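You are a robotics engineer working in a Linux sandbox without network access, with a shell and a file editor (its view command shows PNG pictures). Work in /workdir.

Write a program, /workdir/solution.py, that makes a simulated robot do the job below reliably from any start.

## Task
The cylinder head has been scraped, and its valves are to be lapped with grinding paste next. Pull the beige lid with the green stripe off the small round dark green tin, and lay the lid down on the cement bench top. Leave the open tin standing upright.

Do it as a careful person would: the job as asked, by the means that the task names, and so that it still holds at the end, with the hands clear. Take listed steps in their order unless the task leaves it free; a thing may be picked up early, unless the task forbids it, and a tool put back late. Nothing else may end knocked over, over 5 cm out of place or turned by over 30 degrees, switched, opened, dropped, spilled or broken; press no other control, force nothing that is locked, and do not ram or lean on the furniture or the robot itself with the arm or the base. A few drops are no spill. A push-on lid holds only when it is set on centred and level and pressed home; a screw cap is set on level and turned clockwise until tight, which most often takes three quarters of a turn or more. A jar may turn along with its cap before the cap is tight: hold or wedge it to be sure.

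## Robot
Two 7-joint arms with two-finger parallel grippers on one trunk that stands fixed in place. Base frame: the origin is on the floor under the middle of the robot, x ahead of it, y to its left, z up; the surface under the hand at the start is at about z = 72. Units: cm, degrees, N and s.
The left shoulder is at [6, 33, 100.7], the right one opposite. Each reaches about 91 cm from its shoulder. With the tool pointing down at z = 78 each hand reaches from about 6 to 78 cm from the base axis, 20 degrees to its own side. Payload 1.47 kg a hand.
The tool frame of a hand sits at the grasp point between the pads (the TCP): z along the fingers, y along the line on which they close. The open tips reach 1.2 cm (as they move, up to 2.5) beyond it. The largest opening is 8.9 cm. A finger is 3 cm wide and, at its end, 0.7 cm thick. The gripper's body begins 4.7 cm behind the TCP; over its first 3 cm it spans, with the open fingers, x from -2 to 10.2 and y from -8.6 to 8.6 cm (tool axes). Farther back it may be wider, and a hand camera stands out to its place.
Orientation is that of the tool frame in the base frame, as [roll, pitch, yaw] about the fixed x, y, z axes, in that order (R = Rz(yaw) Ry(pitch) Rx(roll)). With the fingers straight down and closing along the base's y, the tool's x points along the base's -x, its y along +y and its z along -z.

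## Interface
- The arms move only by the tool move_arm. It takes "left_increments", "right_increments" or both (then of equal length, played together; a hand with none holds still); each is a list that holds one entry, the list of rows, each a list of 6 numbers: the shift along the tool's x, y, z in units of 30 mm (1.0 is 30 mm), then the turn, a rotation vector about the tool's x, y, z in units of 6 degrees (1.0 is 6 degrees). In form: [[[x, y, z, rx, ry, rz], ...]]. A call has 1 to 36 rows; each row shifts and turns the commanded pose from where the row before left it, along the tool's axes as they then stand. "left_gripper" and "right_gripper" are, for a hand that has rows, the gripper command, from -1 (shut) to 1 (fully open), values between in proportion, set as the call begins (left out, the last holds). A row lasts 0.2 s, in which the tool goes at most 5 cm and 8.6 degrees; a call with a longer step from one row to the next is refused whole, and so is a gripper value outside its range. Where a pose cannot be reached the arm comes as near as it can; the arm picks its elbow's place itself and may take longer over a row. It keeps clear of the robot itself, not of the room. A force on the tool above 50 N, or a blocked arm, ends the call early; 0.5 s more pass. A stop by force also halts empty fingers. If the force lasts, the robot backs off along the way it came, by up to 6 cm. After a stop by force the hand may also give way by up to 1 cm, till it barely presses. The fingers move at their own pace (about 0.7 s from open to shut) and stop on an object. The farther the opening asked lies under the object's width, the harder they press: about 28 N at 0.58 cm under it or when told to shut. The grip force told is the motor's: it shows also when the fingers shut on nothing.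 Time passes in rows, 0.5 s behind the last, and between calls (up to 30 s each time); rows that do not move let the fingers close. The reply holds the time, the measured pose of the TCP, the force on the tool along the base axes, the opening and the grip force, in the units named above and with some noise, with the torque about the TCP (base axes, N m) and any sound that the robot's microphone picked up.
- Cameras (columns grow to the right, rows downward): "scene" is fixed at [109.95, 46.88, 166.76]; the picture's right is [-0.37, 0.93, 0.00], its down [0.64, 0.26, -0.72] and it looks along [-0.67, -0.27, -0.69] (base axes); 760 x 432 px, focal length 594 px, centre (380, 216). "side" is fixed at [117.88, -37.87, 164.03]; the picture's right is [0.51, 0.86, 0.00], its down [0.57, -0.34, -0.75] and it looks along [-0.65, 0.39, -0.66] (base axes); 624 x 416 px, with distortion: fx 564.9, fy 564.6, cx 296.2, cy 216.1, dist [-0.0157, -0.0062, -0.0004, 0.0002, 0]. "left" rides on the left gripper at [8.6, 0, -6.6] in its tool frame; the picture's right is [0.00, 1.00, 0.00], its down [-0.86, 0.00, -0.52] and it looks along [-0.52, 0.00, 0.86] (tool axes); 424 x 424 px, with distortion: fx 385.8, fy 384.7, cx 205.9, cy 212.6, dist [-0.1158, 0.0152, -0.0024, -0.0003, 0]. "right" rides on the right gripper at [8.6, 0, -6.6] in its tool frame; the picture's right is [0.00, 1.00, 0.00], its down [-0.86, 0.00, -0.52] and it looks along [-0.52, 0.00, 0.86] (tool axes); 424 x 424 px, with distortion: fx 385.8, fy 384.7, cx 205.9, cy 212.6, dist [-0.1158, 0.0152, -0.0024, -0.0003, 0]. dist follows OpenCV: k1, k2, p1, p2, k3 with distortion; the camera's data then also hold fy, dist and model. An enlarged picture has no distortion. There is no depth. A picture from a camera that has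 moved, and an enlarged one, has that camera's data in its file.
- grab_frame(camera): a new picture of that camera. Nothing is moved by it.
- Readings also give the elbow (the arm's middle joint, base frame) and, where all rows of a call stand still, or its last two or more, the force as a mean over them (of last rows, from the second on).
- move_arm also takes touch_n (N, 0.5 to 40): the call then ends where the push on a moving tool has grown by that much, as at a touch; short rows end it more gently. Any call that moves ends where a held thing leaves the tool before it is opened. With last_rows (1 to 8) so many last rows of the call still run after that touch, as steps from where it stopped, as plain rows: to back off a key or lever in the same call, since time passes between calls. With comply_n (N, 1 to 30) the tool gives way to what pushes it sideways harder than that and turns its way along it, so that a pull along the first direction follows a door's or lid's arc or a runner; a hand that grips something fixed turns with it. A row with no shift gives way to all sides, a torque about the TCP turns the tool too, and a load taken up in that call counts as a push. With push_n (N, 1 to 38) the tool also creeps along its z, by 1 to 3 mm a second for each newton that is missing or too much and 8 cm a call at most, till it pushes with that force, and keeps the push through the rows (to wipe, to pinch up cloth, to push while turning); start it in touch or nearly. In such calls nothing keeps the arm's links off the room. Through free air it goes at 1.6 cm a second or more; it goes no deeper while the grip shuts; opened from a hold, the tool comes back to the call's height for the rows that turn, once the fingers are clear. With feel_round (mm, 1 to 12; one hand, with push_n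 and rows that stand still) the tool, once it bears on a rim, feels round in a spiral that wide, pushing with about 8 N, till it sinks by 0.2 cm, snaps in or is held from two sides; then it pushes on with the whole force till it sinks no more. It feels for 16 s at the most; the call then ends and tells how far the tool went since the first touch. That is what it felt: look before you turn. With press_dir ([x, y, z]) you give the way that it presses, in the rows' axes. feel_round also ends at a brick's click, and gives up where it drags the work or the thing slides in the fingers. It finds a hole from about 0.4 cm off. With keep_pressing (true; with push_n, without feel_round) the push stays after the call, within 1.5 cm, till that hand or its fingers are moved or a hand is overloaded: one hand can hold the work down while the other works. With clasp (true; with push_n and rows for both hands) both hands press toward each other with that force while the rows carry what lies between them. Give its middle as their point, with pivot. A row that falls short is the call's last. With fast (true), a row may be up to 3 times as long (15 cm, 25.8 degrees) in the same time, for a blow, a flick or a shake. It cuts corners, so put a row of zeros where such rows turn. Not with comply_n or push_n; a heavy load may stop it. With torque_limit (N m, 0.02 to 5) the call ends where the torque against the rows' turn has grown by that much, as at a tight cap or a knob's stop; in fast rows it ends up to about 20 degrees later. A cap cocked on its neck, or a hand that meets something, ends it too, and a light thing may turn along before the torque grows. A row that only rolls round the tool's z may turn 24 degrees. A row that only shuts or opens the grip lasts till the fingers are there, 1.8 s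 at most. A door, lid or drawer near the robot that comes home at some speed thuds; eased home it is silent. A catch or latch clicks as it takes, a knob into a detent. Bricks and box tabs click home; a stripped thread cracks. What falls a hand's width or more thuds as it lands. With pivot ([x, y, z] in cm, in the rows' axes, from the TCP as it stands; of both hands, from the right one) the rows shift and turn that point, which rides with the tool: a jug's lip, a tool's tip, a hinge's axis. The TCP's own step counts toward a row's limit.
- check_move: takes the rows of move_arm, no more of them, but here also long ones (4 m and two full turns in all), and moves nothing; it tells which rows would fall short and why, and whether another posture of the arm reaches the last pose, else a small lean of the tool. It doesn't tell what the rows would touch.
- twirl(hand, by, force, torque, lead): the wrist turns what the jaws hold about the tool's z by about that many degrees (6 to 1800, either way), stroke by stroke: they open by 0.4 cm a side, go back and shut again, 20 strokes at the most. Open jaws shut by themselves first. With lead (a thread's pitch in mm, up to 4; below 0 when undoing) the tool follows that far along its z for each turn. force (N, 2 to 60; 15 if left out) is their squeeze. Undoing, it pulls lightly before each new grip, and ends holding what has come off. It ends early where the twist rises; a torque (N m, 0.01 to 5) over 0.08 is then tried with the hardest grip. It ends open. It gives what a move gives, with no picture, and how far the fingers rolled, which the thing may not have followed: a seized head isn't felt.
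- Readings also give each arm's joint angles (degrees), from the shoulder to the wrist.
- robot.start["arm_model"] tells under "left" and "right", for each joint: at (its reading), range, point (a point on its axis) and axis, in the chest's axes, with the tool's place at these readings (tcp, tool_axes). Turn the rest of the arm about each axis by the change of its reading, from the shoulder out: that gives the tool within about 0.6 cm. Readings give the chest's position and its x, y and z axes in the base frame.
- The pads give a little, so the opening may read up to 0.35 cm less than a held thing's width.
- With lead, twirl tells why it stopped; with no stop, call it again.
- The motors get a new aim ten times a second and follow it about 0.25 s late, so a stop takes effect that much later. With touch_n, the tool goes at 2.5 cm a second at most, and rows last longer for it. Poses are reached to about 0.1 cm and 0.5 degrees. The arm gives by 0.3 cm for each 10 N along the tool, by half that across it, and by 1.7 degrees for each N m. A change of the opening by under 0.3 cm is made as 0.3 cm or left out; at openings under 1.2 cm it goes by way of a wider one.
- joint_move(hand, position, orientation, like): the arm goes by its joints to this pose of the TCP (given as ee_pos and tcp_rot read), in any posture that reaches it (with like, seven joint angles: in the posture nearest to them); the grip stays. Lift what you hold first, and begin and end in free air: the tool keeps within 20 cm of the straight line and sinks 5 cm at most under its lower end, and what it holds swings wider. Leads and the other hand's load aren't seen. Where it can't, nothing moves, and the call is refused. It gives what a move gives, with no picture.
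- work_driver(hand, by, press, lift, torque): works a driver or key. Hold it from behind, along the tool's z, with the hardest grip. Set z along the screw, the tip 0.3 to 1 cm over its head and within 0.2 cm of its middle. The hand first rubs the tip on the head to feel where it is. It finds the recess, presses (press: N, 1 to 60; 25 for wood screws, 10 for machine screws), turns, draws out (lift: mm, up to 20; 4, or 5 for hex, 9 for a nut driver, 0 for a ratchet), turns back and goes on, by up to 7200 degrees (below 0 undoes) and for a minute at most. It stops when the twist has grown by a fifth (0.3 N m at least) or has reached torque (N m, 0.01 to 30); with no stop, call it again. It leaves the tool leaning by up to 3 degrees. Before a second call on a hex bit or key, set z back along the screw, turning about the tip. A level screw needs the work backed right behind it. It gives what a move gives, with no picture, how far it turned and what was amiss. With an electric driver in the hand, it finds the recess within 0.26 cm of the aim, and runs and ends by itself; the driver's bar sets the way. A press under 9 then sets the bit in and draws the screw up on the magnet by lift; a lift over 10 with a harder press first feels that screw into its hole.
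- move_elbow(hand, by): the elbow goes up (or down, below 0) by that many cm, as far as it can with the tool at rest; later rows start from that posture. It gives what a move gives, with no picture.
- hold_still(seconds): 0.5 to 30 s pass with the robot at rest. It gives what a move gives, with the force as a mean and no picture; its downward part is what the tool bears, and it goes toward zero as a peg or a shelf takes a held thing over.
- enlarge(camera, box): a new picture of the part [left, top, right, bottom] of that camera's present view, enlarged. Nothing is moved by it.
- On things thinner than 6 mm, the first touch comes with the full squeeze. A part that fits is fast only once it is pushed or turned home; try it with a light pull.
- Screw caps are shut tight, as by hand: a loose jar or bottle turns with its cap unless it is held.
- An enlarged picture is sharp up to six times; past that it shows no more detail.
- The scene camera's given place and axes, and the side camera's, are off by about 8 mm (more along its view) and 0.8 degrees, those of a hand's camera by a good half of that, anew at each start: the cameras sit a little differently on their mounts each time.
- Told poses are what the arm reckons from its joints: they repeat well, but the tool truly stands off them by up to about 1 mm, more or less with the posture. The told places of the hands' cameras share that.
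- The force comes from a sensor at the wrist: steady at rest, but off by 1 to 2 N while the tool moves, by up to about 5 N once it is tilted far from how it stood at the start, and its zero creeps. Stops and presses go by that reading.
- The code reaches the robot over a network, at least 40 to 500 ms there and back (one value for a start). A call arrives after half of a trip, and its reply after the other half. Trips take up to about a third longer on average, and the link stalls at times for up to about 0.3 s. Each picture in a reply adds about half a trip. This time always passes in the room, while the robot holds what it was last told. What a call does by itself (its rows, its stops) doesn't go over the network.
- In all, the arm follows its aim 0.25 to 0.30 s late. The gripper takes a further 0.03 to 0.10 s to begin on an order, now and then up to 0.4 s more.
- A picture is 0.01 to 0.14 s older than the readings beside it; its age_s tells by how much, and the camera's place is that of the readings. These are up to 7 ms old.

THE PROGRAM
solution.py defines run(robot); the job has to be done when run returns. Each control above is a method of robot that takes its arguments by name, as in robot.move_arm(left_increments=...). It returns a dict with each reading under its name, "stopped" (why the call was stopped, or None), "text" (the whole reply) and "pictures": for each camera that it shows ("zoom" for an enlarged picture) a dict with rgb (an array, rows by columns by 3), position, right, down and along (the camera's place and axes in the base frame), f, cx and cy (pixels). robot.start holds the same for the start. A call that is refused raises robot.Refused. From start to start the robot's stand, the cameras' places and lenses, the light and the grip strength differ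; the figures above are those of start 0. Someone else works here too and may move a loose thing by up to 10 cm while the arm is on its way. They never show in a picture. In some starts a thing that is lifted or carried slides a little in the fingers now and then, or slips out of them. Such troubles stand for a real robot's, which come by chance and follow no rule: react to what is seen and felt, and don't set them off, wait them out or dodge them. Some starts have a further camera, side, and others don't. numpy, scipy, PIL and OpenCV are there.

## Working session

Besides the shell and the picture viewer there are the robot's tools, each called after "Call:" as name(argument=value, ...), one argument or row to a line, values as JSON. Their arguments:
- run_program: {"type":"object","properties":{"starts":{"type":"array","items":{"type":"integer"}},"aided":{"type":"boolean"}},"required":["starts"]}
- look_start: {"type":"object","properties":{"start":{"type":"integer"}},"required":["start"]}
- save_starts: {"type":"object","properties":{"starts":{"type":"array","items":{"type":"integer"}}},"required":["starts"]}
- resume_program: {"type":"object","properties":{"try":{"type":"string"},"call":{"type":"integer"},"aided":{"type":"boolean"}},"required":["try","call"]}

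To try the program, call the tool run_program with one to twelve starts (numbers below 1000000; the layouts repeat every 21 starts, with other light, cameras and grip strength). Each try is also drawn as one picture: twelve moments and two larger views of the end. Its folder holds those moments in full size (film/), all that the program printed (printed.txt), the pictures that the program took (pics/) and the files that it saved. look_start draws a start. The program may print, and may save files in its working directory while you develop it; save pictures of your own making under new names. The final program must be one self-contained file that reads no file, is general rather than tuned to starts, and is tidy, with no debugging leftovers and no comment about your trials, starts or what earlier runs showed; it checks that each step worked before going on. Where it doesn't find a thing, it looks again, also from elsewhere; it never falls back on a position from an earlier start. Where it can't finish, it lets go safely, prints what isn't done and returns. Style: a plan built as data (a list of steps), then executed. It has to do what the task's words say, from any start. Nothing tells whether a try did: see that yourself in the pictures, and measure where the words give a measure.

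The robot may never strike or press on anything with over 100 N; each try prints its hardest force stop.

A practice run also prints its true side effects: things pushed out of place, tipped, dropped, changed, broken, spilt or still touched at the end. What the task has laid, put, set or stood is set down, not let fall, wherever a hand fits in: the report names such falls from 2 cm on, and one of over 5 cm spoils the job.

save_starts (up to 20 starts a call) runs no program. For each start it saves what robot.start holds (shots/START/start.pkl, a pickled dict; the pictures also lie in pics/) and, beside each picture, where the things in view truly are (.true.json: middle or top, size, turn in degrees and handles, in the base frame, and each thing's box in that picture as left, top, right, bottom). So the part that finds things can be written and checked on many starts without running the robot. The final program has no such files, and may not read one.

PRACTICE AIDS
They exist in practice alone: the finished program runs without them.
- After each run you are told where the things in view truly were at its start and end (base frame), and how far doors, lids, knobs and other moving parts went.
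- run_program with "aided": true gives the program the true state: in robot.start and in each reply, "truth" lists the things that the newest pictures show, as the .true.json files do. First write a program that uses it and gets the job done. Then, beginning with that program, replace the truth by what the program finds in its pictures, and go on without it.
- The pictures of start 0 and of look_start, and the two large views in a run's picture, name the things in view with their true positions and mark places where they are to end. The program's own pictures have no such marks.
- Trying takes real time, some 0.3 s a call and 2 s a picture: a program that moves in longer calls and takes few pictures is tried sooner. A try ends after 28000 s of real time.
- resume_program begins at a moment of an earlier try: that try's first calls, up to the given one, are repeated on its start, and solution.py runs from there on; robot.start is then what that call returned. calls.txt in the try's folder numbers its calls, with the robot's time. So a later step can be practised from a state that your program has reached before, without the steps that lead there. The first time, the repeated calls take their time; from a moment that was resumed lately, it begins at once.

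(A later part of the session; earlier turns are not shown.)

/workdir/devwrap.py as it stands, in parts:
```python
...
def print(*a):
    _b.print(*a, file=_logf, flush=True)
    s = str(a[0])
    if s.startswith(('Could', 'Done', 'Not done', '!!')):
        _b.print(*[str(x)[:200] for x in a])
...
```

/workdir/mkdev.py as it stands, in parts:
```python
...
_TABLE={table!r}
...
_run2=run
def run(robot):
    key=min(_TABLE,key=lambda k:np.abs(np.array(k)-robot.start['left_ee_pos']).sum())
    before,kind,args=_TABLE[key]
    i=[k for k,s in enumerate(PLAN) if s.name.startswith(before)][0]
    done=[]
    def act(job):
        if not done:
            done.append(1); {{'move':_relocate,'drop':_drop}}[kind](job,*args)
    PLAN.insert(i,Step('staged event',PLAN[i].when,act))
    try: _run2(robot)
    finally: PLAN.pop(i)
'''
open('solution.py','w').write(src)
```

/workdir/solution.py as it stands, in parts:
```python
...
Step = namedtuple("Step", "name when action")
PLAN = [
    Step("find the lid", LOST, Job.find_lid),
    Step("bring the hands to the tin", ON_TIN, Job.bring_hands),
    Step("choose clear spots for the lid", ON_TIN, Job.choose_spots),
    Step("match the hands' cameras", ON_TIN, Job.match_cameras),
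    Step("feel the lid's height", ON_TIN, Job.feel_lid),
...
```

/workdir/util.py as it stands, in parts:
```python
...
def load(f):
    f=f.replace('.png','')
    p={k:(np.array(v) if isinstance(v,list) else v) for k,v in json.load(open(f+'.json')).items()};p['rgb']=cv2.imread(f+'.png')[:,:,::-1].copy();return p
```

View /workdir/ends13.png

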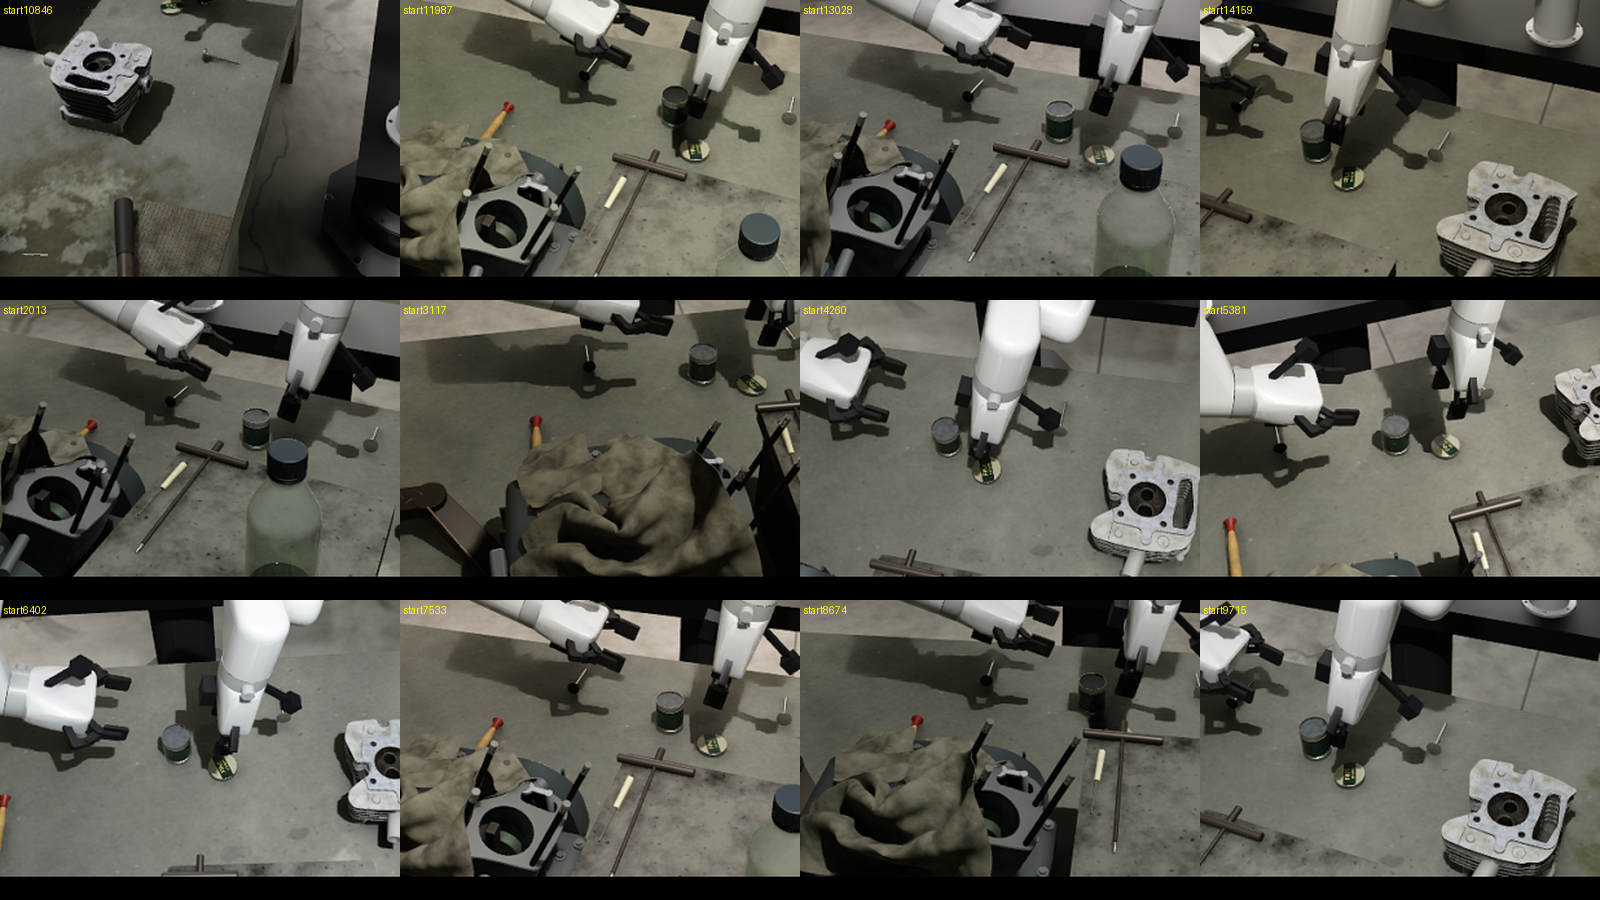

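Call:
run_program(
  starts=[20001,31415,42424,53535,64646,75757,86868,97979,123456,234567,345678,456789],
)

```text
start 20001: the program ran to its end; ended at 84 s after 54 calls; force stops 0; side effects: none; picture: runs/014_start20001/film.png
truly, at the start (base frame, cm): grinding paste tin middle [61.0, 1.0, 74.9], turned -90.0 degrees; cement bench top top [63.0, 1.0, 72.0], turned -90.0 degrees; large intake valve middle [51.9, 21.0, 72.8], turned -90.0 degrees; paste tin lid middle [61.0, 1.0, 77.9], turned -90.0 degrees; small exhaust valve middle [51.9, -19.0, 72.7], turned -90.0 degrees; cylinder head middle [72.5, 37.5, 77.0], turned -90.0 degrees
truly, at the end (base frame, cm): grinding paste tin middle [61.0, 1.0, 74.9], turned -90.0 degrees; cement bench top top [63.0, 1.0, 72.0], turned -90.0 degrees; paste tin lid middle [67.6, 6.7, 72.4], turned -90.0 degrees; small exhaust valve middle [51.9, -19.0, 72.7], turned -90.0 degrees; large intake valve middle [51.9, 21.0, 72.8], turned -90.0 degrees; T-handle scraper middle [98.2, 4.9, 91.4], turned 177.0 degrees; cream-handled pick middle [98.5, 2.3, 91.3], turned -6.0 degrees; lapping stick middle [77.0, -29.1, 72.9], turned -90.0 degrees; cylinder head middle [72.5, 37.5, 77.0], turned -90.0 degrees; low wooden stool middle [103.2, 14.3, 81.5], turned -90.0 degrees; narrow oily rag middle [96.7, -15.4, 90.1], its own corners [[89.1, -16.5, 88.7], [96.2, -23.1, 89.6], [103.7, -14.7, 92.1], [96.3, -8.1, 91.6]], 76% lying open; small rag middle [94.8, -25.4, 89.8], its own corners [[88.7, -22.3, 89.1], [90.9, -29.7, 87.7], [100.9, -28.4, 90.9], [99.0, -20.5, 90.1]], 79% lying open; engine crankcase middle [104.4, -16.3, 87.9], turned -90.0 degrees
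Done: the lid lies on the bench and the open tin stands upright.

start 31415: the program ran to its end; ended at 88 s after 55 calls; force stops 0; side effects: none; picture: runs/014_start31415/film.png
truly, at the start (base frame, cm): grinding paste tin middle [56.0, 1.0, 74.9], turned -90.0 degrees; cement bench top top [58.0, 1.0, 72.0], turned -90.0 degrees; small exhaust valve middle [46.9, -19.0, 72.7], turned -90.0 degrees; large intake valve middle [46.9, 21.0, 72.8], turned -90.0 degrees; lapping stick middle [72.0, -29.1, 72.9], turned -90.0 degrees; paste tin lid middle [56.0, 1.0, 77.9], turned -90.0 degrees; cylinder head middle [67.5, 37.5, 77.0], turned -90.0 degrees; small rag middle [89.8, -25.4, 89.8], its own corners [[83.7, -22.3, 89.1], [85.9, -29.7, 87.7], [95.9, -28.4, 90.9], [94.0, -20.5, 90.1]], 79% lying open; narrow oily rag middle [91.7, -15.4, 90.1], its own corners [[84.1, -16.5, 88.7], [91.2, -23.1, 89.6], [98.7, -14.7, 92.1], [91.3, -8.1, 91.6]], 76% lying open; T-handle scraper middle [93.2, 4.9, 91.4], turned 177.0 degrees; cream-handled pick middle [93.5, 2.3, 91.3], turned -6.0 degrees
truly, at the end (base frame, cm): grinding paste tin middle [56.0, 1.0, 74.9], turned -90.0 degrees; cement bench top top [58.0, 1.0, 72.0], turned -90.0 degrees; paste tin lid middle [59.8, 8.6, 72.4], turned -90.0 degrees; small exhaust valve middle [46.9, -19.0, 72.7], turned -90.0 degrees; large intake valve middle [46.9, 21.0, 72.8], turned -90.0 degrees; T-handle scraper middle [93.2, 4.9, 91.4], turned 177.0 degrees; cylinder head middle [67.5, 37.5, 77.0], turned -90.0 degrees; lapping stick middle [72.0, -29.1, 72.9], turned -90.0 degrees; cream-handled pick middle [93.5, 2.3, 91.3], turned -6.0 degrees; narrow oily rag middle [91.7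, -15.4, 90.1], its own corners [[84.1, -16.5, 88.7], [91.2, -23.1, 89.6], [98.7, -14.7, 92.1], [91.3, -8.1, 91.6]], 76% lying open; small rag middle [89.8, -25.4, 89.8], its own corners [[83.7, -22.3, 89.1], [85.9, -29.7, 87.7], [95.9, -28.4, 90.9], [94.0, -20.5, 90.1]], 79% lying open; low wooden stool middle [98.2, 14.3, 81.5], turned -90.0 degrees
Done: the lid lies on the bench and the open tin stands upright.

start 42424: the program ran to its end; ended at 79 s after 54 calls; force stops 0; side effects: none; picture: runs/014_start42424/film.png
truly, at the start (base frame, cm): grinding paste tin middle [61.0, 1.0, 74.9], turned -90.0 degrees; cement bench top top [63.0, 1.0, 72.0], turned -90.0 degrees; small exhaust valve middle [51.9, -19.0, 72.7], turned -90.0 degrees; paste tin lid middle [61.0, 1.0, 77.9], turned -90.0 degrees; large intake valve middle [51.9, 21.0, 72.8], turned -90.0 degrees; lapping stick middle [77.0, -29.1, 72.9], turned -90.0 degrees; cylinder head middle [72.5, 37.5, 77.0], turned -90.0 degrees
truly, at the end (base frame, cm): grinding paste tin middle [61.1, 1.0, 74.9], turned -90.0 degrees; cement bench top top [63.0, 1.0, 72.0], turned -90.0 degrees; paste tin lid middle [64.4, 9.4, 72.4], turned -90.0 degrees; large intake valve middle [51.9, 21.0, 72.8], turned -90.0 degrees; small exhaust valve middle [51.9, -19.0, 72.7], turned -90.0 degrees; T-handle scraper middle [98.2, 4.9, 91.4], turned 177.0 degrees; cylinder head middle [72.5, 37.5, 77.0], turned -90.0 degrees; lapping stick middle [77.0, -29.1, 72.9], turned -90.0 degrees; cream-handled pick middle [98.5, 2.3, 91.3], turned -6.0 degrees; narrow oily rag middle [96.7, -15.4, 90.1], its own corners [[89.1, -16.5, 88.7], [96.2, -23.1, 89.6], [103.7, -14.7, 92.1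], [96.3, -8.1, 91.6]], 76% lying open; small rag middle [94.8, -25.4, 89.8], its own corners [[88.7, -22.3, 89.1], [90.9, -29.7, 87.7], [100.9, -28.4, 90.9], [99.0, -20.5, 90.1]], 79% lying open; low wooden stool middle [103.2, 14.3, 81.5], turned -90.0 degrees
Done: the lid lies on the bench and the open tin stands upright.

start 53535: the program ran to its end; ended at 89 s after 54 calls; force stops 0; side effects: none; picture: runs/014_start53535/film.png
truly, at the start (base frame, cm): grinding paste tin middle [51.0, 1.0, 74.9], turned -90.0 degrees; cement bench top top [53.0, 1.0, 72.0], turned -90.0 degrees; small exhaust valve middle [41.9, -19.0, 72.7], turned -90.0 degrees; large intake valve middle [41.9, 21.0, 72.8], turned -90.0 degrees; paste tin lid middle [51.0, 1.0, 77.9], turned -90.0 degrees; cylinder head middle [62.5, 37.5, 77.0], turned -90.0 degrees; lapping stick middle [67.0, -29.1, 72.9], turned -90.0 degrees; small rag middle [84.8, -25.4, 89.8], its own corners [[78.7, -22.3, 89.1], [80.9, -29.7, 87.7], [90.9, -28.4, 90.9], [89.0, -20.5, 90.1]], 79% lying open; narrow oily rag middle [86.7, -15.4, 90.1], its own corners [[79.1, -16.5, 88.7], [86.2, -23.1, 89.6], [93.7, -14.7, 92.1], [86.3, -8.1, 91.6]], 76% lying open; T-handle scraper middle [88.2, 4.9, 91.4], turned 177.0 degrees
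truly, at the end (base frame, cm): grinding paste tin middle [51.0, 1.0, 74.9], turned -90.0 degrees; cement bench top top [53.0, 1.0, 72.0], turned -90.0 degrees; paste tin lid middle [54.9, 9.6, 72.4], turned -90.0 degrees; large intake valve middle [41.9, 21.0, 72.8], turned -90.0 degrees; small exhaust valve middle [41.9, -19.0, 72.7], turned -90.0 degrees; T-handle scraper middle [88.2, 4.9, 91.4], turned 177.0 degrees; cylinder head middle [62.5, 37.5, 77.0], turned -90.0 degrees; lapping stick middle [67.0, -29.1, 72.9], turned -90.0 degrees; cream-handled pick middle [88.5, 2.3, 91.3], turned -6.0 degrees; narrow oily rag middle [86.7, -15.4, 90.1], its own corners [[79.1, -16.5, 88.7], [86.2, -23.1, 89.6], [93.7, -14.7, 92.1], [86.3, -8.1, 91.6]], 76% lying open; small rag middle [84.8, -25.4, 89.8], its own corners [[78.7, -22.3, 89.1], [80.9, -29.7, 87.7], [90.9, -28.4, 90.9], [89.0, -20.5, 90.1]], 79% lying open; low wooden stool middle [93.2, 14.3, 81.5], turned -90.0 degrees
Done: the lid lies on the bench and the open tin stands upright.

start 64646: the program ran to its end; ended at 73 s after 54 calls; force stops 0; side effects: none; picture: runs/014_start64646/film.png
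truly, at the start (base frame, cm): grinding paste tin middle [56.0, 1.0, 74.9], turned -90.0 degrees; cement bench top top [58.0, 1.0, 72.0], turned -90.0 degrees; large intake valve middle [46.9, 21.0, 72.8], turned -90.0 degrees; small exhaust valve middle [46.9, -19.0, 72.7], turned -90.0 degrees; paste tin lid middle [56.0, 1.0, 77.9], turned -90.0 degrees; cylinder head middle [67.5, 37.5, 77.0], turned -90.0 degrees; lapping stick middle [72.0, -29.1, 72.9], turned -90.0 degrees; T-handle scraper middle [93.2, 4.9, 91.4], turned 177.0 degrees
truly, at the end (base frame, cm): grinding paste tin middle [56.1, 1.0, 74.9], turned -90.0 degrees; cement bench top top [58.0, 1.0, 72.0], turned -90.0 degrees; paste tin lid middle [59.4, 8.5, 72.4], turned -90.0 degrees; small exhaust valve middle [46.9, -19.0, 72.7], turned -90.0 degrees; large intake valve middle [46.9, 21.0, 72.8], turned -90.0 degrees; T-handle scraper middle [93.2, 4.9, 91.4], turned 177.0 degrees; cylinder head middle [67.5, 37.5, 77.0], turned -90.0 degrees; lapping stick middle [72.0, -29.1, 72.9], turned -90.0 degrees; cream-handled pick middle [93.5, 2.3, 91.3], turned -6.0 degrees; narrow oily rag middle [91.7, -15.4, 90.1], its own corners [[84.1, -16.5, 88.7], [91.2, -23.1, 89.6], [98.7, -14.7, 92.1], [91.3, -8.1, 91.6]], 76% lying open; small rag middle [89.8, -25.4, 89.8], its own corners [[83.7, -22.3, 89.1], [85.9, -29.7, 87.7], [95.9, -28.4, 90.9], [94.0, -20.5, 90.1]], 79% lying open; low wooden stool middle [98.2, 14.3, 81.5], turned -90.0 degrees
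Done: the lid lies on the bench and the open tin stands upright.

start 75757: the program ran to its end; ended at 135 s after 79 calls; force stops 0; side effects: none; picture: runs/014_start75757/film.png
truly, at the start (base frame, cm): grinding paste tin middle [56.0, 1.0, 74.9], turned -90.0 degrees; cement bench top top [58.0, 1.0, 72.0], turned -90.0 degrees; small exhaust valve middle [46.9, -19.0, 72.7], turned -90.0 degrees; large intake valve middle [46.9, 21.0, 72.8], turned -90.0 degrees; paste tin lid middle [56.0, 1.0, 77.9], turned -90.0 degrees; cylinder head middle [67.5, 37.5, 77.0], turned -90.0 degrees
truly, at the end (base frame, cm): grinding paste tin middle [56.2, 1.0, 74.9], turned -91.0 degrees; cement bench top top [58.0, 1.0, 72.0], turned -90.0 degrees; paste tin lid middle [61.0, 10.7, 72.4], turned -90.0 degrees; large intake valve middle [46.9, 21.0, 72.8], turned -90.0 degrees; T-handle scraper middle [93.2, 4.9, 91.4], turned 177.0 degrees; cylinder head middle [67.5, 37.5, 77.0], turned -90.0 degrees; cream-handled pick middle [93.5, 2.3, 91.3], turned -6.0 degrees; small exhaust valve middle [46.9, -19.0, 72.7], turned -90.0 degrees; low wooden stool middle [98.2, 14.3, 81.5], turned -90.0 degrees; narrow oily rag middle [91.7, -15.4, 90.1], its own corners [[84.1, -16.5, 88.7], [91.2, -23.1, 89.6], [98.7, -14.7, 92.1], [91.3, -8.1, 91.6]], 76% lying open; lapping stick middle [72.0, -29.1, 72.9], turned -90.0 degrees
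Could not lay the lid down: the lid has slipped out of the fingers
Done: the lid lies on the bench and the open tin stands upright.

start 86868: the program ran to its end; ended at 77 s after 55 calls; force stops 0; side effects: none; picture: runs/014_start86868/film.png
truly, at the start (base frame, cm): grinding paste tin middle [56.0, 1.0, 74.9], turned -90.0 degrees; cement bench top top [58.0, 1.0, 72.0], turned -90.0 degrees; small exhaust valve middle [46.9, -19.0, 72.7], turned -90.0 degrees; large intake valve middle [46.9, 21.0, 72.8], turned -90.0 degrees; paste tin lid middle [56.0, 1.0, 77.9], turned -90.0 degrees; lapping stick middle [72.0, -29.1, 72.9], turned -90.0 degrees; small rag middle [89.8, -25.4, 89.8], its own corners [[83.7, -22.3, 89.1], [85.9, -29.7, 87.7], [95.9, -28.4, 90.9], [94.0, -20.5, 90.1]], 79% lying open; narrow oily rag middle [91.7, -15.4, 90.1], its own corners [[84.1, -16.5, 88.7], [91.2, -23.1, 89.6], [98.7, -14.7, 92.1], [91.3, -8.1, 91.6]], 76% lying open; cylinder head middle [67.5, 37.5, 77.0], turned -90.0 degrees; T-handle scraper middle [93.2, 4.9, 91.4], turned 177.0 degrees; cream-handled pick middle [93.5, 2.3, 91.3], turned -6.0 degrees
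truly, at the end (base frame, cm): grinding paste tin middle [55.9, 1.0, 74.9], turned -90.0 degrees; cement bench top top [58.0, 1.0, 72.0], turned -90.0 degrees; paste tin lid middle [59.5, 9.2, 72.4], turned -90.0 degrees; large intake valve middle [46.9, 21.0, 72.8], turned -90.0 degrees; small exhaust valve middle [46.9, -19.0, 72.7], turned -90.0 degrees; T-handle scraper middle [93.2, 4.9, 91.4], turned 177.0 degrees; cylinder head middle [67.5, 37.5, 77.0], turned -90.0 degrees; lapping stick middle [72.0, -29.1, 72.9], turned -90.0 degrees; cream-handled pick middle [93.5, 2.3, 91.3], turned -6.0 degrees; narrow oily rag middle [91.7, -15.4, 90.1], its own corners [[84.1, -16.5, 88.7], [91.2, -23.1, 89.6], [98.7, -14.7, 92.1], [91.3, -8.1, 91.6]], 76% lying open; small rag middle [89.8, -25.4, 89.8], its own corners [[83.7, -22.3, 89.1], [85.9, -29.7, 87.7], [95.9, -28.4, 90.9], [94.0, -20.5, 90.1]], 79% lying open; low wooden stool middle [98.2, 14.3, 81.5], turned -90.0 degrees
Done: the lid lies on the bench and the open tin stands upright.

start 97979: the program ran to its end; ended at 72 s after 54 calls; force stops 0; side effects: none; picture: runs/014_start97979/film.png
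truly, at the start (base frame, cm): grinding paste tin middle [56.0, 1.0, 74.9], turned -90.0 degrees; cement bench top top [58.0, 1.0, 72.0], turned -90.0 degrees; large intake valve middle [46.9, 21.0, 72.8], turned -90.0 degrees; small exhaust valve middle [46.9, -19.0, 72.7], turned -90.0 degrees; paste tin lid middle [56.0, 1.0, 77.9], turned -90.0 degrees; cylinder head middle [67.5, 37.5, 77.0], turned -90.0 degrees; lapping stick middle [72.0, -29.1, 72.9], turned -90.0 degrees
truly, at the end (base frame, cm): grinding paste tin middle [55.9, 1.0, 74.9], turned -90.0 degrees; cement bench top top [58.0, 1.0, 72.0], turned -90.0 degrees; paste tin lid middle [60.1, 9.1, 72.4], turned -90.0 degrees; large intake valve middle [46.9, 21.0, 72.8], turned -90.0 degrees; small exhaust valve middle [46.9, -19.0, 72.7], turned -90.0 degrees; T-handle scraper middle [93.2, 4.9, 91.4], turned 177.0 degrees; cylinder head middle [67.5, 37.5, 77.0], turned -90.0 degrees; lapping stick middle [72.0, -29.1, 72.9], turned -90.0 degrees; cream-handled pick middle [93.5, 2.3, 91.3], turned -6.0 degrees; narrow oily rag middle [91.7, -15.4, 90.1], its own corners [[84.1, -16.5, 88.7], [91.2, -23.1, 89.6], [98.7, -14.7, 92.1], [91.3, -8.1, 91.6]], 76% lying open; low wooden stool middle [98.2, 14.3, 81.5], turned -90.0 degrees; small rag middle [89.8, -25.4, 89.8], its own corners [[83.7, -22.3, 89.1], [85.9, -29.7, 87.7], [95.9, -28.4, 90.9], [94.0, -20.5, 90.1]], 79% lying open
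Done: the lid lies on the bench and the open tin stands upright.

start 123456: the program ran to its end; ended at 78 s after 54 calls; force stops 0; side effects: none; picture: runs/014_start123456/film.png
truly, at the start (base frame, cm): grinding paste tin middle [56.0, 1.0, 74.9], turned -90.0 degrees; cement bench top top [58.0, 1.0, 72.0], turned -90.0 degrees; small exhaust valve middle [46.9, -19.0, 72.7], turned -90.0 degrees; paste tin lid middle [56.0, 1.0, 77.9], turned -90.0 degrees; large intake valve middle [46.9, 21.0, 72.8], turned -90.0 degrees; cylinder head middle [67.5, 37.5, 77.0], turned -90.0 degrees; lapping stick middle [72.0, -29.1, 72.9], turned -90.0 degrees
truly, at the end (base frame, cm): grinding paste tin middle [56.1, 1.0, 74.9], turned -91.0 degrees; cement bench top top [58.0, 1.0, 72.0], turned -90.0 degrees; paste tin lid middle [62.8, 6.4, 72.4], turned -90.0 degrees; small exhaust valve middle [46.9, -19.0, 72.7], turned -90.0 degrees; large intake valve middle [46.9, 21.0, 72.8], turned -90.0 degrees; T-handle scraper middle [93.2, 4.9, 91.4], turned 177.0 degrees; cream-handled pick middle [93.5, 2.3, 91.3], turned -6.0 degrees; lapping stick middle [72.0, -29.1, 72.9], turned -90.0 degrees; cylinder head middle [67.5, 37.5, 77.0], turned -90.0 degrees; low wooden stool middle [98.2, 14.3, 81.5], turned -90.0 degrees; narrow oily rag middle [91.7, -15.4, 90.1], its own corners [[84.1, -16.5, 88.7], [91.2, -23.1, 89.6], [98.7, -14.7, 92.1], [91.3, -8.1, 91.6]], 76% lying open; small rag middle [89.8, -25.4, 89.8], its own corners [[83.7, -22.3, 89.1], [85.9, -29.7, 87.7], [95.9, -28.4, 90.9], [94.0, -20.5, 90.1]], 79% lying open; engine crankcase middle [99.4, -16.3, 87.9], turned -90.0 degrees
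Done: the lid lies on the bench and the open tin stands upright.

start 234567: the program ran to its end; ended at 70 s after 54 calls; force stops 0; side effects: none; picture: runs/014_start234567/film.png
truly, at the start (base frame, cm): grinding paste tin middle [56.0, 1.0, 74.9], turned -90.0 degrees; cement bench top top [58.0, 1.0, 72.0], turned -90.0 degrees; large intake valve middle [46.9, 21.0, 72.8], turned -90.0 degrees; small exhaust valve middle [46.9, -19.0, 72.7], turned -90.0 degrees; paste tin lid middle [56.0, 1.0, 77.9], turned -90.0 degrees; cylinder head middle [67.5, 37.5, 77.0], turned -90.0 degrees
truly, at the end (base frame, cm): grinding paste tin middle [56.0, 0.9, 74.9], turned -90.0 degrees; cement bench top top [58.0, 1.0, 72.0], turned -90.0 degrees; paste tin lid middle [60.0, 9.4, 72.4], turned -90.0 degrees; large intake valve middle [46.9, 21.0, 72.8], turned -90.0 degrees; small exhaust valve middle [46.9, -19.0, 72.7], turned -90.0 degrees; T-handle scraper middle [93.2, 4.9, 91.4], turned 177.0 degrees; cylinder head middle [67.5, 37.5, 77.0], turned -90.0 degrees; lapping stick middle [72.0, -29.1, 72.9], turned -90.0 degrees; cream-handled pick middle [93.5, 2.3, 91.3], turned -6.0 degrees; narrow oily rag middle [91.7, -15.4, 90.1], its own corners [[84.1, -16.5, 88.7], [91.2, -23.1, 89.6], [98.7, -14.7, 92.1], [91.3, -8.1, 91.6]], 76% lying open; small rag middle [89.8, -25.4, 89.8], its own corners [[83.7, -22.3, 89.1], [85.9, -29.7, 87.7], [95.9, -28.4, 90.9], [94.0, -20.5, 90.1]], 79% lying open; low wooden stool middle [98.2, 14.3, 81.5], turned -90.0 degrees
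Done: the lid lies on the bench and the open tin stands upright.

start 345678: the program ran to its end; ended at 77 s after 54 calls; force stops 0; side effects: none; picture: runs/014_start345678/film.png
truly, at the start (base frame, cm): grinding paste tin middle [56.0, 1.0, 74.9], turned -90.0 degrees; cement bench top top [58.0, 1.0, 72.0], turned -90.0 degrees; large intake valve middle [46.9, 21.0, 72.8], turned -90.0 degrees; paste tin lid middle [56.0, 1.0, 77.9], turned -90.0 degrees; cylinder head middle [67.5, 37.5, 77.0], turned -90.0 degrees; small exhaust valve middle [46.9, -19.0, 72.7], turned -90.0 degrees; T-handle scraper middle [93.2, 4.9, 91.4], turned 177.0 degrees; split pin middle [82.7, 10.5, 72.1], turned -152.0 degrees; lapping stick middle [72.0, -29.1, 72.9], turned -90.0 degrees
truly, at the end (base frame, cm): grinding paste tin middle [56.0, 1.0, 74.9], turned -90.0 degrees; cement bench top top [58.0, 1.0, 72.0], turned -90.0 degrees; paste tin lid middle [59.8, 9.1, 72.4], turned -90.0 degrees; large intake valve middle [46.9, 21.0, 72.8], turned -90.0 degrees; small exhaust valve middle [46.9, -19.0, 72.7], turned -90.0 degrees; T-handle scraper middle [93.2, 4.9, 91.4], turned 177.0 degrees; cylinder head middle [67.5, 37.5, 77.0], turned -90.0 degrees; lapping stick middle [72.0, -29.1, 72.9], turned -90.0 degrees; cream-handled pick middle [93.5, 2.3, 91.3], turned -6.0 degrees; narrow oily rag middle [91.7, -15.4, 90.1], its own corners [[84.1, -16.5, 88.7], [91.2, -23.1, 89.6], [98.7, -14.7, 92.1], [91.3, -8.1, 91.6]], 76% lying open; small rag middle [89.8, -25.4, 89.8], its own corners [[83.7, -22.3, 89.1], [85.9, -29.7, 87.7], [95.9, -28.4, 90.9], [94.0, -20.5, 90.1]], 79% lying open; low wooden stool middle [98.2,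 14.3, 81.5], turned -90.0 degrees
Done: the lid lies on the bench and the open tin stands upright.

start 456789: the program ran to its end; ended at 73 s after 53 calls; force stops 0; side effects: none; picture: runs/014_start456789/film.png
truly, at the start (base frame, cm): grinding paste tin middle [56.0, 1.0, 74.9], turned -90.0 degrees; cement bench top top [58.0, 1.0, 72.0], turned -90.0 degrees; small exhaust valve middle [46.9, -19.0, 72.7], turned -90.0 degrees; large intake valve middle [46.9, 21.0, 72.8], turned -90.0 degrees; paste tin lid middle [56.0, 1.0, 77.9], turned -90.0 degrees; cylinder head middle [67.5, 37.5, 77.0], turned -90.0 degrees; lapping stick middle [72.0, -29.1, 72.9], turned -90.0 degrees
truly, at the end (base frame, cm): grinding paste tin middle [56.1, 1.0, 74.9], turned -90.0 degrees; cement bench top top [58.0, 1.0, 72.0], turned -90.0 degrees; paste tin lid middle [59.7, 9.0, 72.4], turned -90.0 degrees; large intake valve middle [46.9, 21.0, 72.8], turned -90.0 degrees; small exhaust valve middle [46.9, -19.0, 72.7], turned -90.0 degrees; split pin middle [82.7, 10.5, 72.1], turned -152.0 degrees; T-handle scraper middle [93.2, 4.9, 91.4], turned 177.0 degrees; cylinder head middle [67.5, 37.5, 77.0], turned -90.0 degrees; lapping stick middle [72.0, -29.1, 72.9], turned -90.0 degrees; cream-handled pick middle [93.5, 2.3, 91.3], turned -6.0 degrees; narrow oily rag middle [91.7, -15.4, 90.1], its own corners [[84.1, -16.5, 88.7], [91.2, -23.1, 89.6], [98.7, -14.7, 92.1], [91.3, -8.1, 91.6]], 76% lying open; small rag middle [89.8, -25.4, 89.8], its own corners [[83.7, -22.3, 89.1], [85.9, -29.7, 87.7], [95.9, -28.4, 90.9], [94.0, -20.5, 90.1]], 79% lying open; low wooden stool middle [98.2, 14.3, 81.5], turned -90.0 degrees
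Done: the lid lies on the bench and the open tin stands upright.
```

```bash
cd /workdir && python - <<'E'
import glob
from PIL import Image, ImageDraw
fs=sorted(glob.glob('runs/014_start*'))+['runs/013_start10846']
W=Image.new('RGB',(4*440,4*250))
for i,d in enumerate(fs):
    g=sorted(glob.glob(d+'/film/*.png'))[-1]
    im=Image.open(g).convert('RGB').resize((440,250),Image.LANCZOS)
    ImageDraw.Draw(im).text((4,4),d[9:],fill='yellow')
    W.paste(im,(i%4*440,i//4*250))
W.save('ends14.png')
E
cmp solution.py runs/014_start456789/solution.py && echo same; grep -n -i -E "DEV|truth|open\(|pickle|trial|print\(" solution.py; awk 'length>120' solution.py | wc -l; wc -l solution.py; grep -h "Could\|Not done" runs/01[234]_*/printed.txt | sort | uniq -c
```

```text
same
676:            print("Done: the lid lies on the bench and the open tin stands upright.")
679:            print(f"Could not {step.name}: {trouble}")
683:            print(f"Could not draw the hands back: {trouble}")
684:    print("Not done: " + "; ".join(job.unfinished()) + ".")
0
684 solution.py
      2 Could not lay the lid down: the lid has slipped out of the fingers
```

View /workdir/ends14.png

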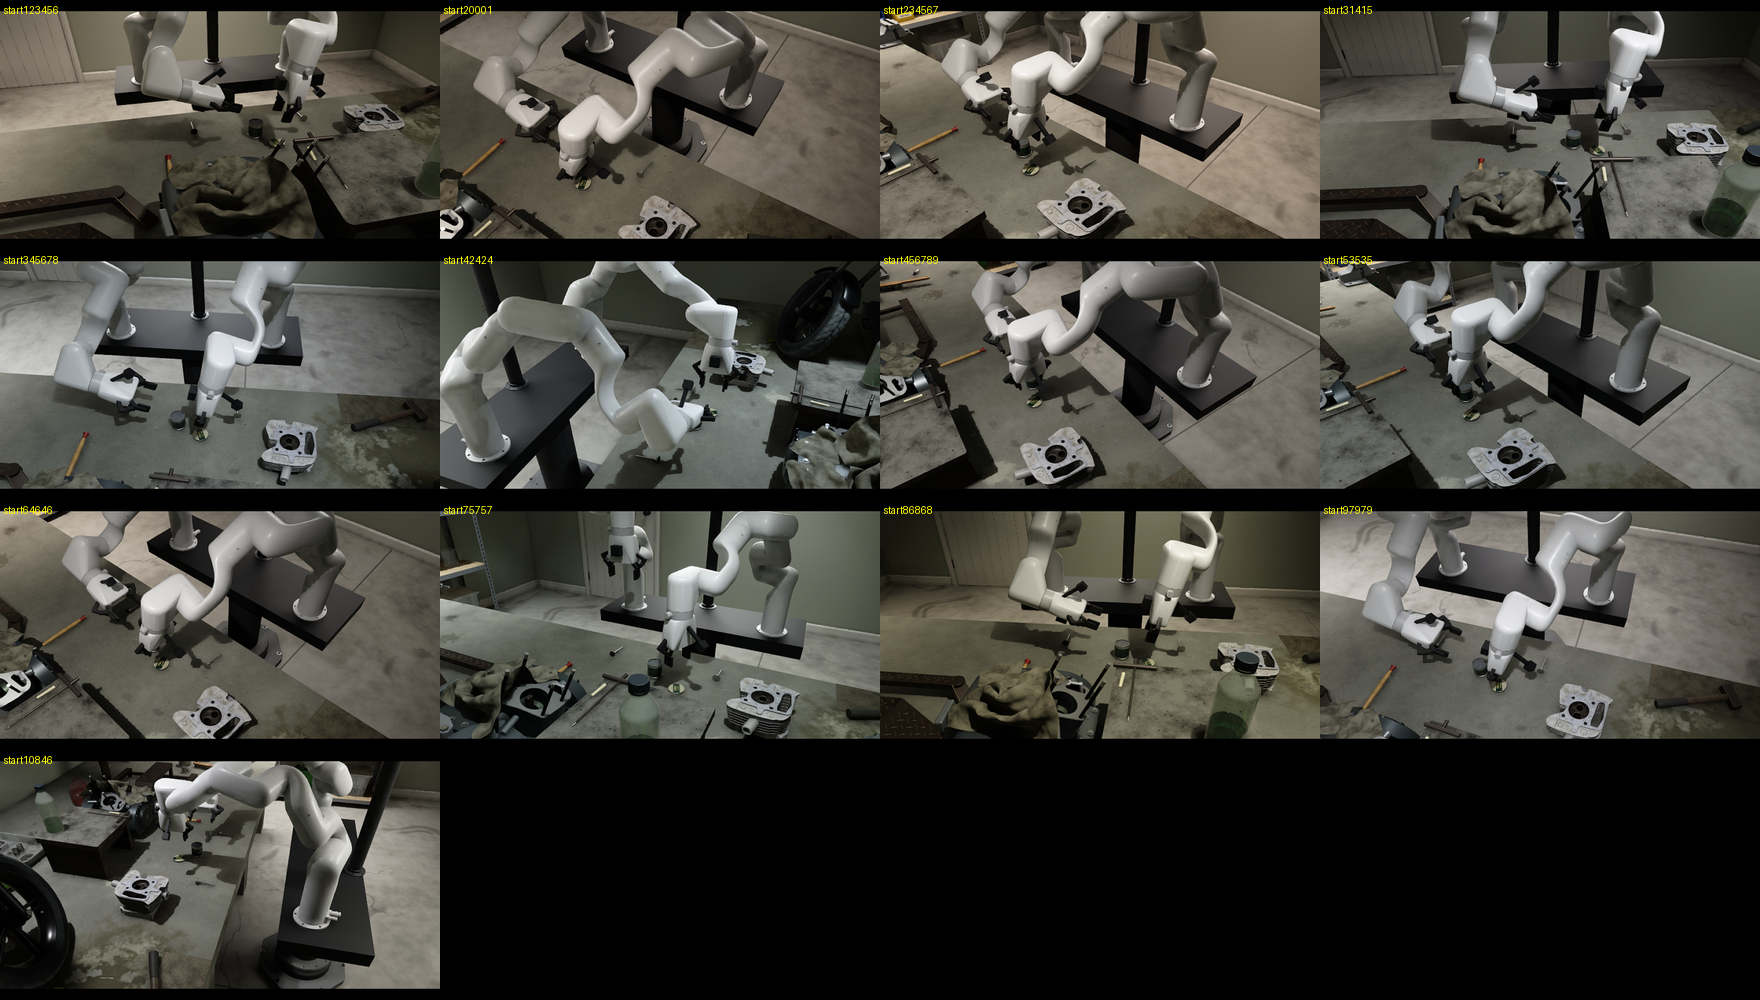

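View /workdir/runs/014_start75757/film.png

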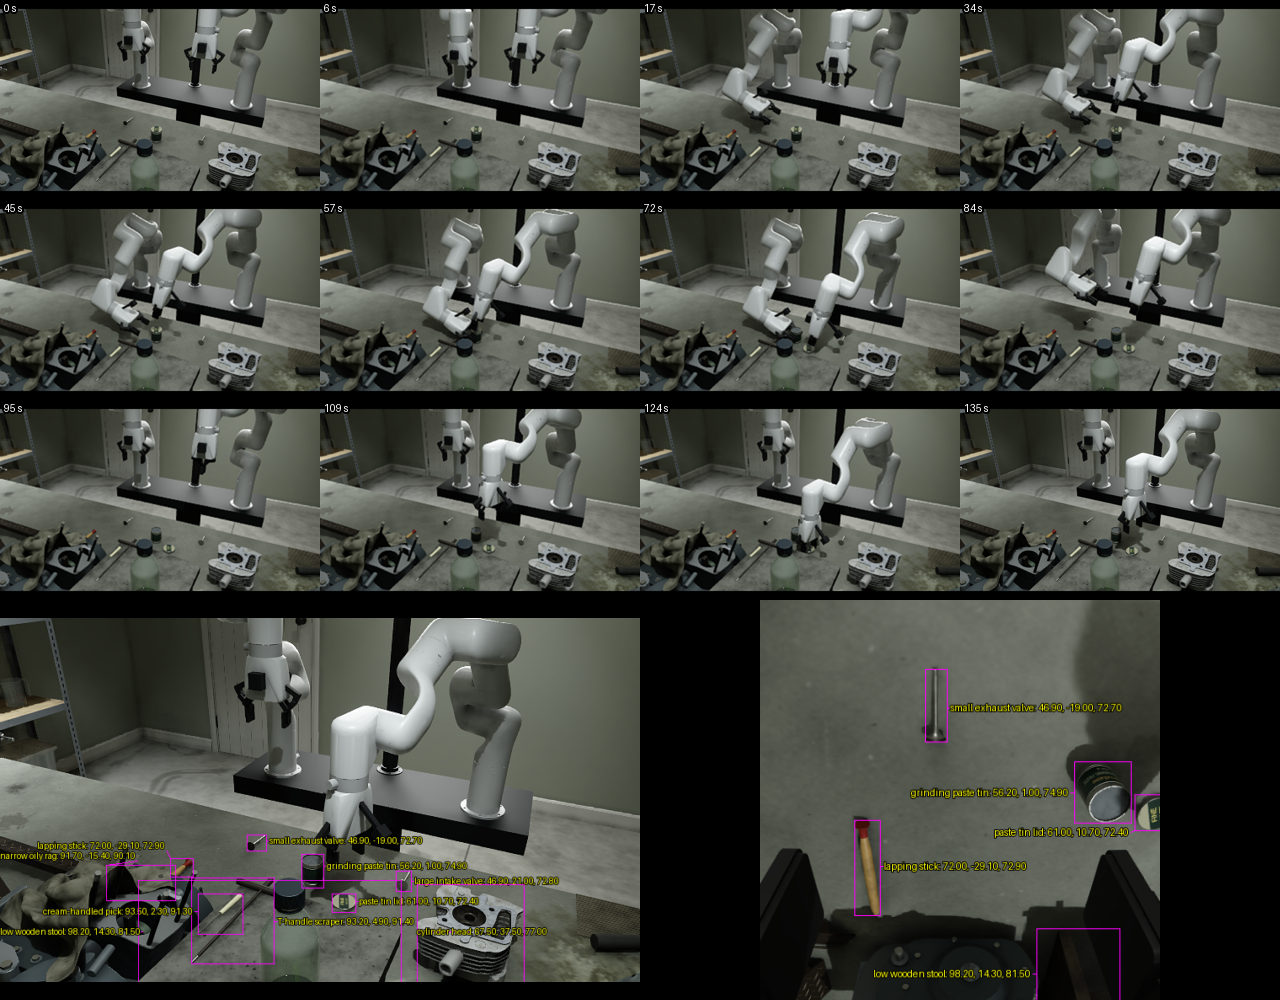

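```bash
cd /workdir && cp solution.py final.py && grep "^_TABLE" runs/011_start22/solution.py | cut -c1-900; python - <<'E'
import pickle
print([round(float(v),1) for v in pickle.load(open('/workdir/shots/22/start.pkl','rb'))['left_ee_pos']])
E
```

```text
_TABLE={(43.5, 15.8, 100.3): ('find', 'move', (9.5, 0)), (47.4, 24.6, 99.5): ('find', 'move', (7, -7)), (43.7, 15.3, 104.3): ('find', 'move', (-5, -8.6)), (43.2, 16.6, 103.5): ('find', 'move', (0, -10)), (56.3, 20.0, 98.7): ('lay', 'drop', (2.8, 0)), (40.6, 22.2, 106.4): ('lay', 'drop', (0, 0)), (48.8, 21.8, 95.4): ('feel', 'move', (6, 5)), (42.7, 17.8, 102.6): ('hold', 'move', (-4, 2))}
[43.5, 15.8, 100.3]
```

```bash
cd /workdir && python mkdev.py "{22:('find','move',(9.5,0)), 21:('find','move',(-6,7)), 13:('lay','drop',(7,-7))}" && python -m py_compile solution.py && echo ok
```

```text
ok
```

Call:
run_program(
  starts=[22,21,13],
  aided=true,
)

```text
start 22: the program ran to its end; ended at 95 s after 68 calls; force stops 0; side effects: paste tin was pushed out of place; picture: runs/015_start22/film.png
truly, at the start (base frame, cm): grinding paste tin middle [61.0, 1.0, 74.9], turned -90.0 degrees; cement bench top top [63.0, 1.0, 72.0], turned -90.0 degrees; small exhaust valve middle [51.9, -19.0, 72.7], turned -90.0 degrees; large intake valve middle [51.9, 21.0, 72.8], turned -90.0 degrees; paste tin lid middle [61.0, 1.0, 77.9], turned -90.0 degrees; lapping stick middle [77.0, -29.1, 72.9], turned -90.0 degrees; cylinder head middle [72.5, 37.5, 77.0], turned -90.0 degrees; small rag middle [94.8, -25.4, 89.8], its own corners [[88.7, -22.3, 89.1], [90.9, -29.7, 87.7], [100.9, -28.4, 90.9], [99.0, -20.5, 90.1]], 79% lying open; narrow oily rag middle [96.7, -15.4, 90.1], its own corners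 [[89.1, -16.5, 88.7], [96.2, -23.1, 89.6], [103.7, -14.7, 92.1], [96.3, -8.1, 91.6]], 76% lying open
truly, at the end (base frame, cm): grinding paste tin middle [70.4, 0.9, 74.9], turned -89.0 degrees; cement bench top top [63.0, 1.0, 72.0], turned -90.0 degrees; paste tin lid middle [74.5, 8.5, 72.4], turned -90.0 degrees; T-handle scraper middle [98.2, 4.9, 91.4], turned 177.0 degrees; split pin middle [87.7, 10.5, 72.1], turned -152.0 degrees; cream-handled pick middle [98.5, 2.3, 91.3], turned -6.0 degrees; small exhaust valve middle [51.9, -19.0, 72.7], turned -90.0 degrees; large intake valve middle [51.9, 21.0, 72.8], turned -90.0 degrees; lapping stick middle [77.0, -29.1, 72.9], turned -90.0 degrees; narrow oily rag middle [96.7, -15.4, 90.1], its own corners [[89.1, -16.5, 88.7], [96.2, -23.1, 89.6], [103.7, -14.7, 92.1], [96.3, -8.1, 91.6]], 76% lying open; low wooden stool middle [103.2, 14.3, 81.5], turned -90.0 degrees; cylinder head middle [72.5, 37.5, 77.0], turned -90.0 degrees; small rag middle [94.8, -25.4, 89.8], its own corners [[88.7, -22.3, 89.1], [90.9, -29.7, 87.7], [100.9, -28.4, 90.9], [99.0, -20.5, 90.1]], 79% lying open; engine crankcase middle [104.4, -16.3, 87.9], turned -90.0 degrees; large oily rag middle [108.0, -18.9, 93.0], its own corners [[100.7, -28.1, 89.7], [111.8, -29.9, 89.6], [120.3, -8.8, 92.7], [98.6, -13.8, 90.6]], 29% lying open; petrol bottle middle [111.6, 21.1, 101.0], turned -90.0 degrees
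!! tin now [70.5  0.9 74.9]
Done: the lid lies on the bench and the open tin stands upright.

start 21: the program ran to its end; ended at 89 s after 65 calls; force stops 0; side effects: paste tin was pushed out of place; picture: runs/015_start21/film.png
truly, at the start (base frame, cm): grinding paste tin middle [51.0, 1.0, 74.9], turned -90.0 degrees; cement bench top top [53.0, 1.0, 72.0], turned -90.0 degrees; large intake valve middle [41.9, 21.0, 72.8], turned -90.0 degrees; paste tin lid middle [51.0, 1.0, 77.9], turned -90.0 degrees; small exhaust valve middle [41.9, -19.0, 72.7], turned -90.0 degrees; cylinder head middle [62.5, 37.5, 77.0], turned -90.0 degrees; lapping stick middle [67.0, -29.1, 72.9], turned -90.0 degrees; T-handle scraper middle [88.2, 4.9, 91.4], turned 177.0 degrees; small rag middle [84.8, -25.4, 89.8], its own corners [[78.7, -22.3, 89.1], [80.9, -29.7, 87.7], [90.9, -28.4, 90.9], [89.0, -20.5, 90.1]], 79% lying open; narrow oily rag middle [86.7, -15.4, 90.1], its own corners [[79.1, -16.5, 88.7], [86.2, -23.1, 89.6], [93.7, -14.7, 92.1], [86.3, -8.1, 91.6]], 76% lying open
truly, at the end (base frame, cm): grinding paste tin middle [45.1, 8.0, 74.9], turned -91.0 degrees; cement bench top top [53.0, 1.0, 72.0], turned -90.0 degrees; paste tin lid middle [52.5, 14.2, 72.4], turned -90.0 degrees; large intake valve middle [41.9, 21.0, 72.8], turned -90.0 degrees; small exhaust valve middle [41.9, -19.0, 72.7], turned -90.0 degrees; cylinder head middle [62.5, 37.5, 77.0], turned -90.0 degrees; T-handle scraper middle [88.2, 4.9, 91.4], turned 177.0 degrees; cream-handled pick middle [88.5, 2.3, 91.3], turned -6.0 degrees; lapping stick middle [67.0, -29.1, 72.9], turned -90.0 degrees; low wooden stool middle [93.2, 14.3, 81.5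], turned -90.0 degrees; narrow oily rag middle [86.7, -15.4, 90.1], its own corners [[79.1, -16.5, 88.7], [86.2, -23.1, 89.6], [93.7, -14.7, 92.1], [86.3, -8.1, 91.6]], 76% lying open
!! tin now [45.1  8.1 75. ]
Done: the lid lies on the bench and the open tin stands upright.

start 13: the program ran to its end; ended at 126 s after 86 calls; force stops 0; side effects: none; picture: runs/015_start13/film.png
truly, at the start (base frame, cm): grinding paste tin middle [61.0, 1.0, 74.9], turned -90.0 degrees; cement bench top top [63.0, 1.0, 72.0], turned -90.0 degrees; small exhaust valve middle [51.9, -19.0, 72.7], turned -90.0 degrees; lapping stick middle [77.0, -29.1, 72.9], turned -90.0 degrees; paste tin lid middle [61.0, 1.0, 77.9], turned -90.0 degrees; large intake valve middle [51.9, 21.0, 72.8], turned -90.0 degrees; small rag middle [94.8, -25.4, 89.8], its own corners [[88.7, -22.3, 89.1], [90.9, -29.7, 87.7], [100.9, -28.4, 90.9], [99.0, -20.5, 90.1]], 79% lying open; narrow oily rag middle [96.7, -15.4, 90.1], its own corners [[89.1, -16.5, 88.7], [96.2, -23.1, 89.6], [103.7, -14.7, 92.1], [96.3, -8.1, 91.6]], 76% lying open; cylinder head middle [72.5, 37.5, 77.0], turned -90.0 degrees
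truly, at the end (base frame, cm): grinding paste tin middle [60.9, 1.0, 74.9], turned -90.0 degrees; cement bench top top [63.0, 1.0, 72.0], turned -90.0 degrees; paste tin lid middle [70.0, 9.7, 72.4], turned -91.0 degrees; T-handle scraper middle [98.2, 4.9, 91.4], turned 177.0 degrees; large intake valve middle [51.9, 21.0, 72.8], turned -90.0 degrees; small exhaust valve middle [51.9, -19.0, 72.7], turned -90.0 degrees; cream-handled pick middle [98.5, 2.3, 91.3], turned -6.0 degrees; cylinder head middle [72.5, 37.5, 77.0], turned -90.0 degrees; lapping stick middle [77.0, -29.1, 72.9], turned -90.0 degrees; low wooden stool middle [103.2, 14.3, 81.5], turned -90.0 degrees; narrow oily rag middle [96.7, -15.4, 90.1], its own corners [[89.1, -16.5, 88.7], [96.2, -23.1, 89.6], [103.7, -14.7, 92.1], [96.3, -8.1, 91.6]], 76% lying open; small rag middle [94.8, -25.4, 89.8], its own corners [[88.7, -22.3, 89.1], [90.9, -29.7, 87.7], [100.9, -28.4, 90.9], [99.0, -20.5, 90.1]], 79% lying open; engine crankcase middle [104.4, -16.3, 87.9], turned -90.0 degrees
!! lid now [68.6  8.3 72.4] 0
Could not lay the lid down: the lid has slipped out of the fingers
Done: the lid lies on the bench and the open tin stands upright.
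```

```bash
cd /workdir && python mkdev.py "{22:[('find','move',(9.5,0)),('lay','drop',(7.4,-4))], 13:[('find','move',(8,-4)),('lay','drop',(7.5,-3.5))]}" && python - <<'E'
s=open('solution.py').read()
i=s.rindex('def run(robot):')
s=s[:i]+'''def run(robot):
    key=min(_TABLE,key=lambda k:np.abs(np.array(k)-robot.start['left_ee_pos']).sum())
    old=list(PLAN)
    for before,kind,args in _TABLE[key]:
        i=[k for k,s in enumerate(PLAN) if s.name.startswith(before)][0]
        def act(job,done=[],kind=kind,args=args):
            if not done:
                done.append(1); {'move':_relocate,'drop':_drop}[kind](job,*args)
        PLAN.insert(i,Step('staged event',PLAN[i].when,act))
    try: _run2(robot)
    finally: PLAN[:]=old
'''
open('solution.py','w').write(s)
E
python -m py_compile solution.py && echo ok
```

```text
ok
```

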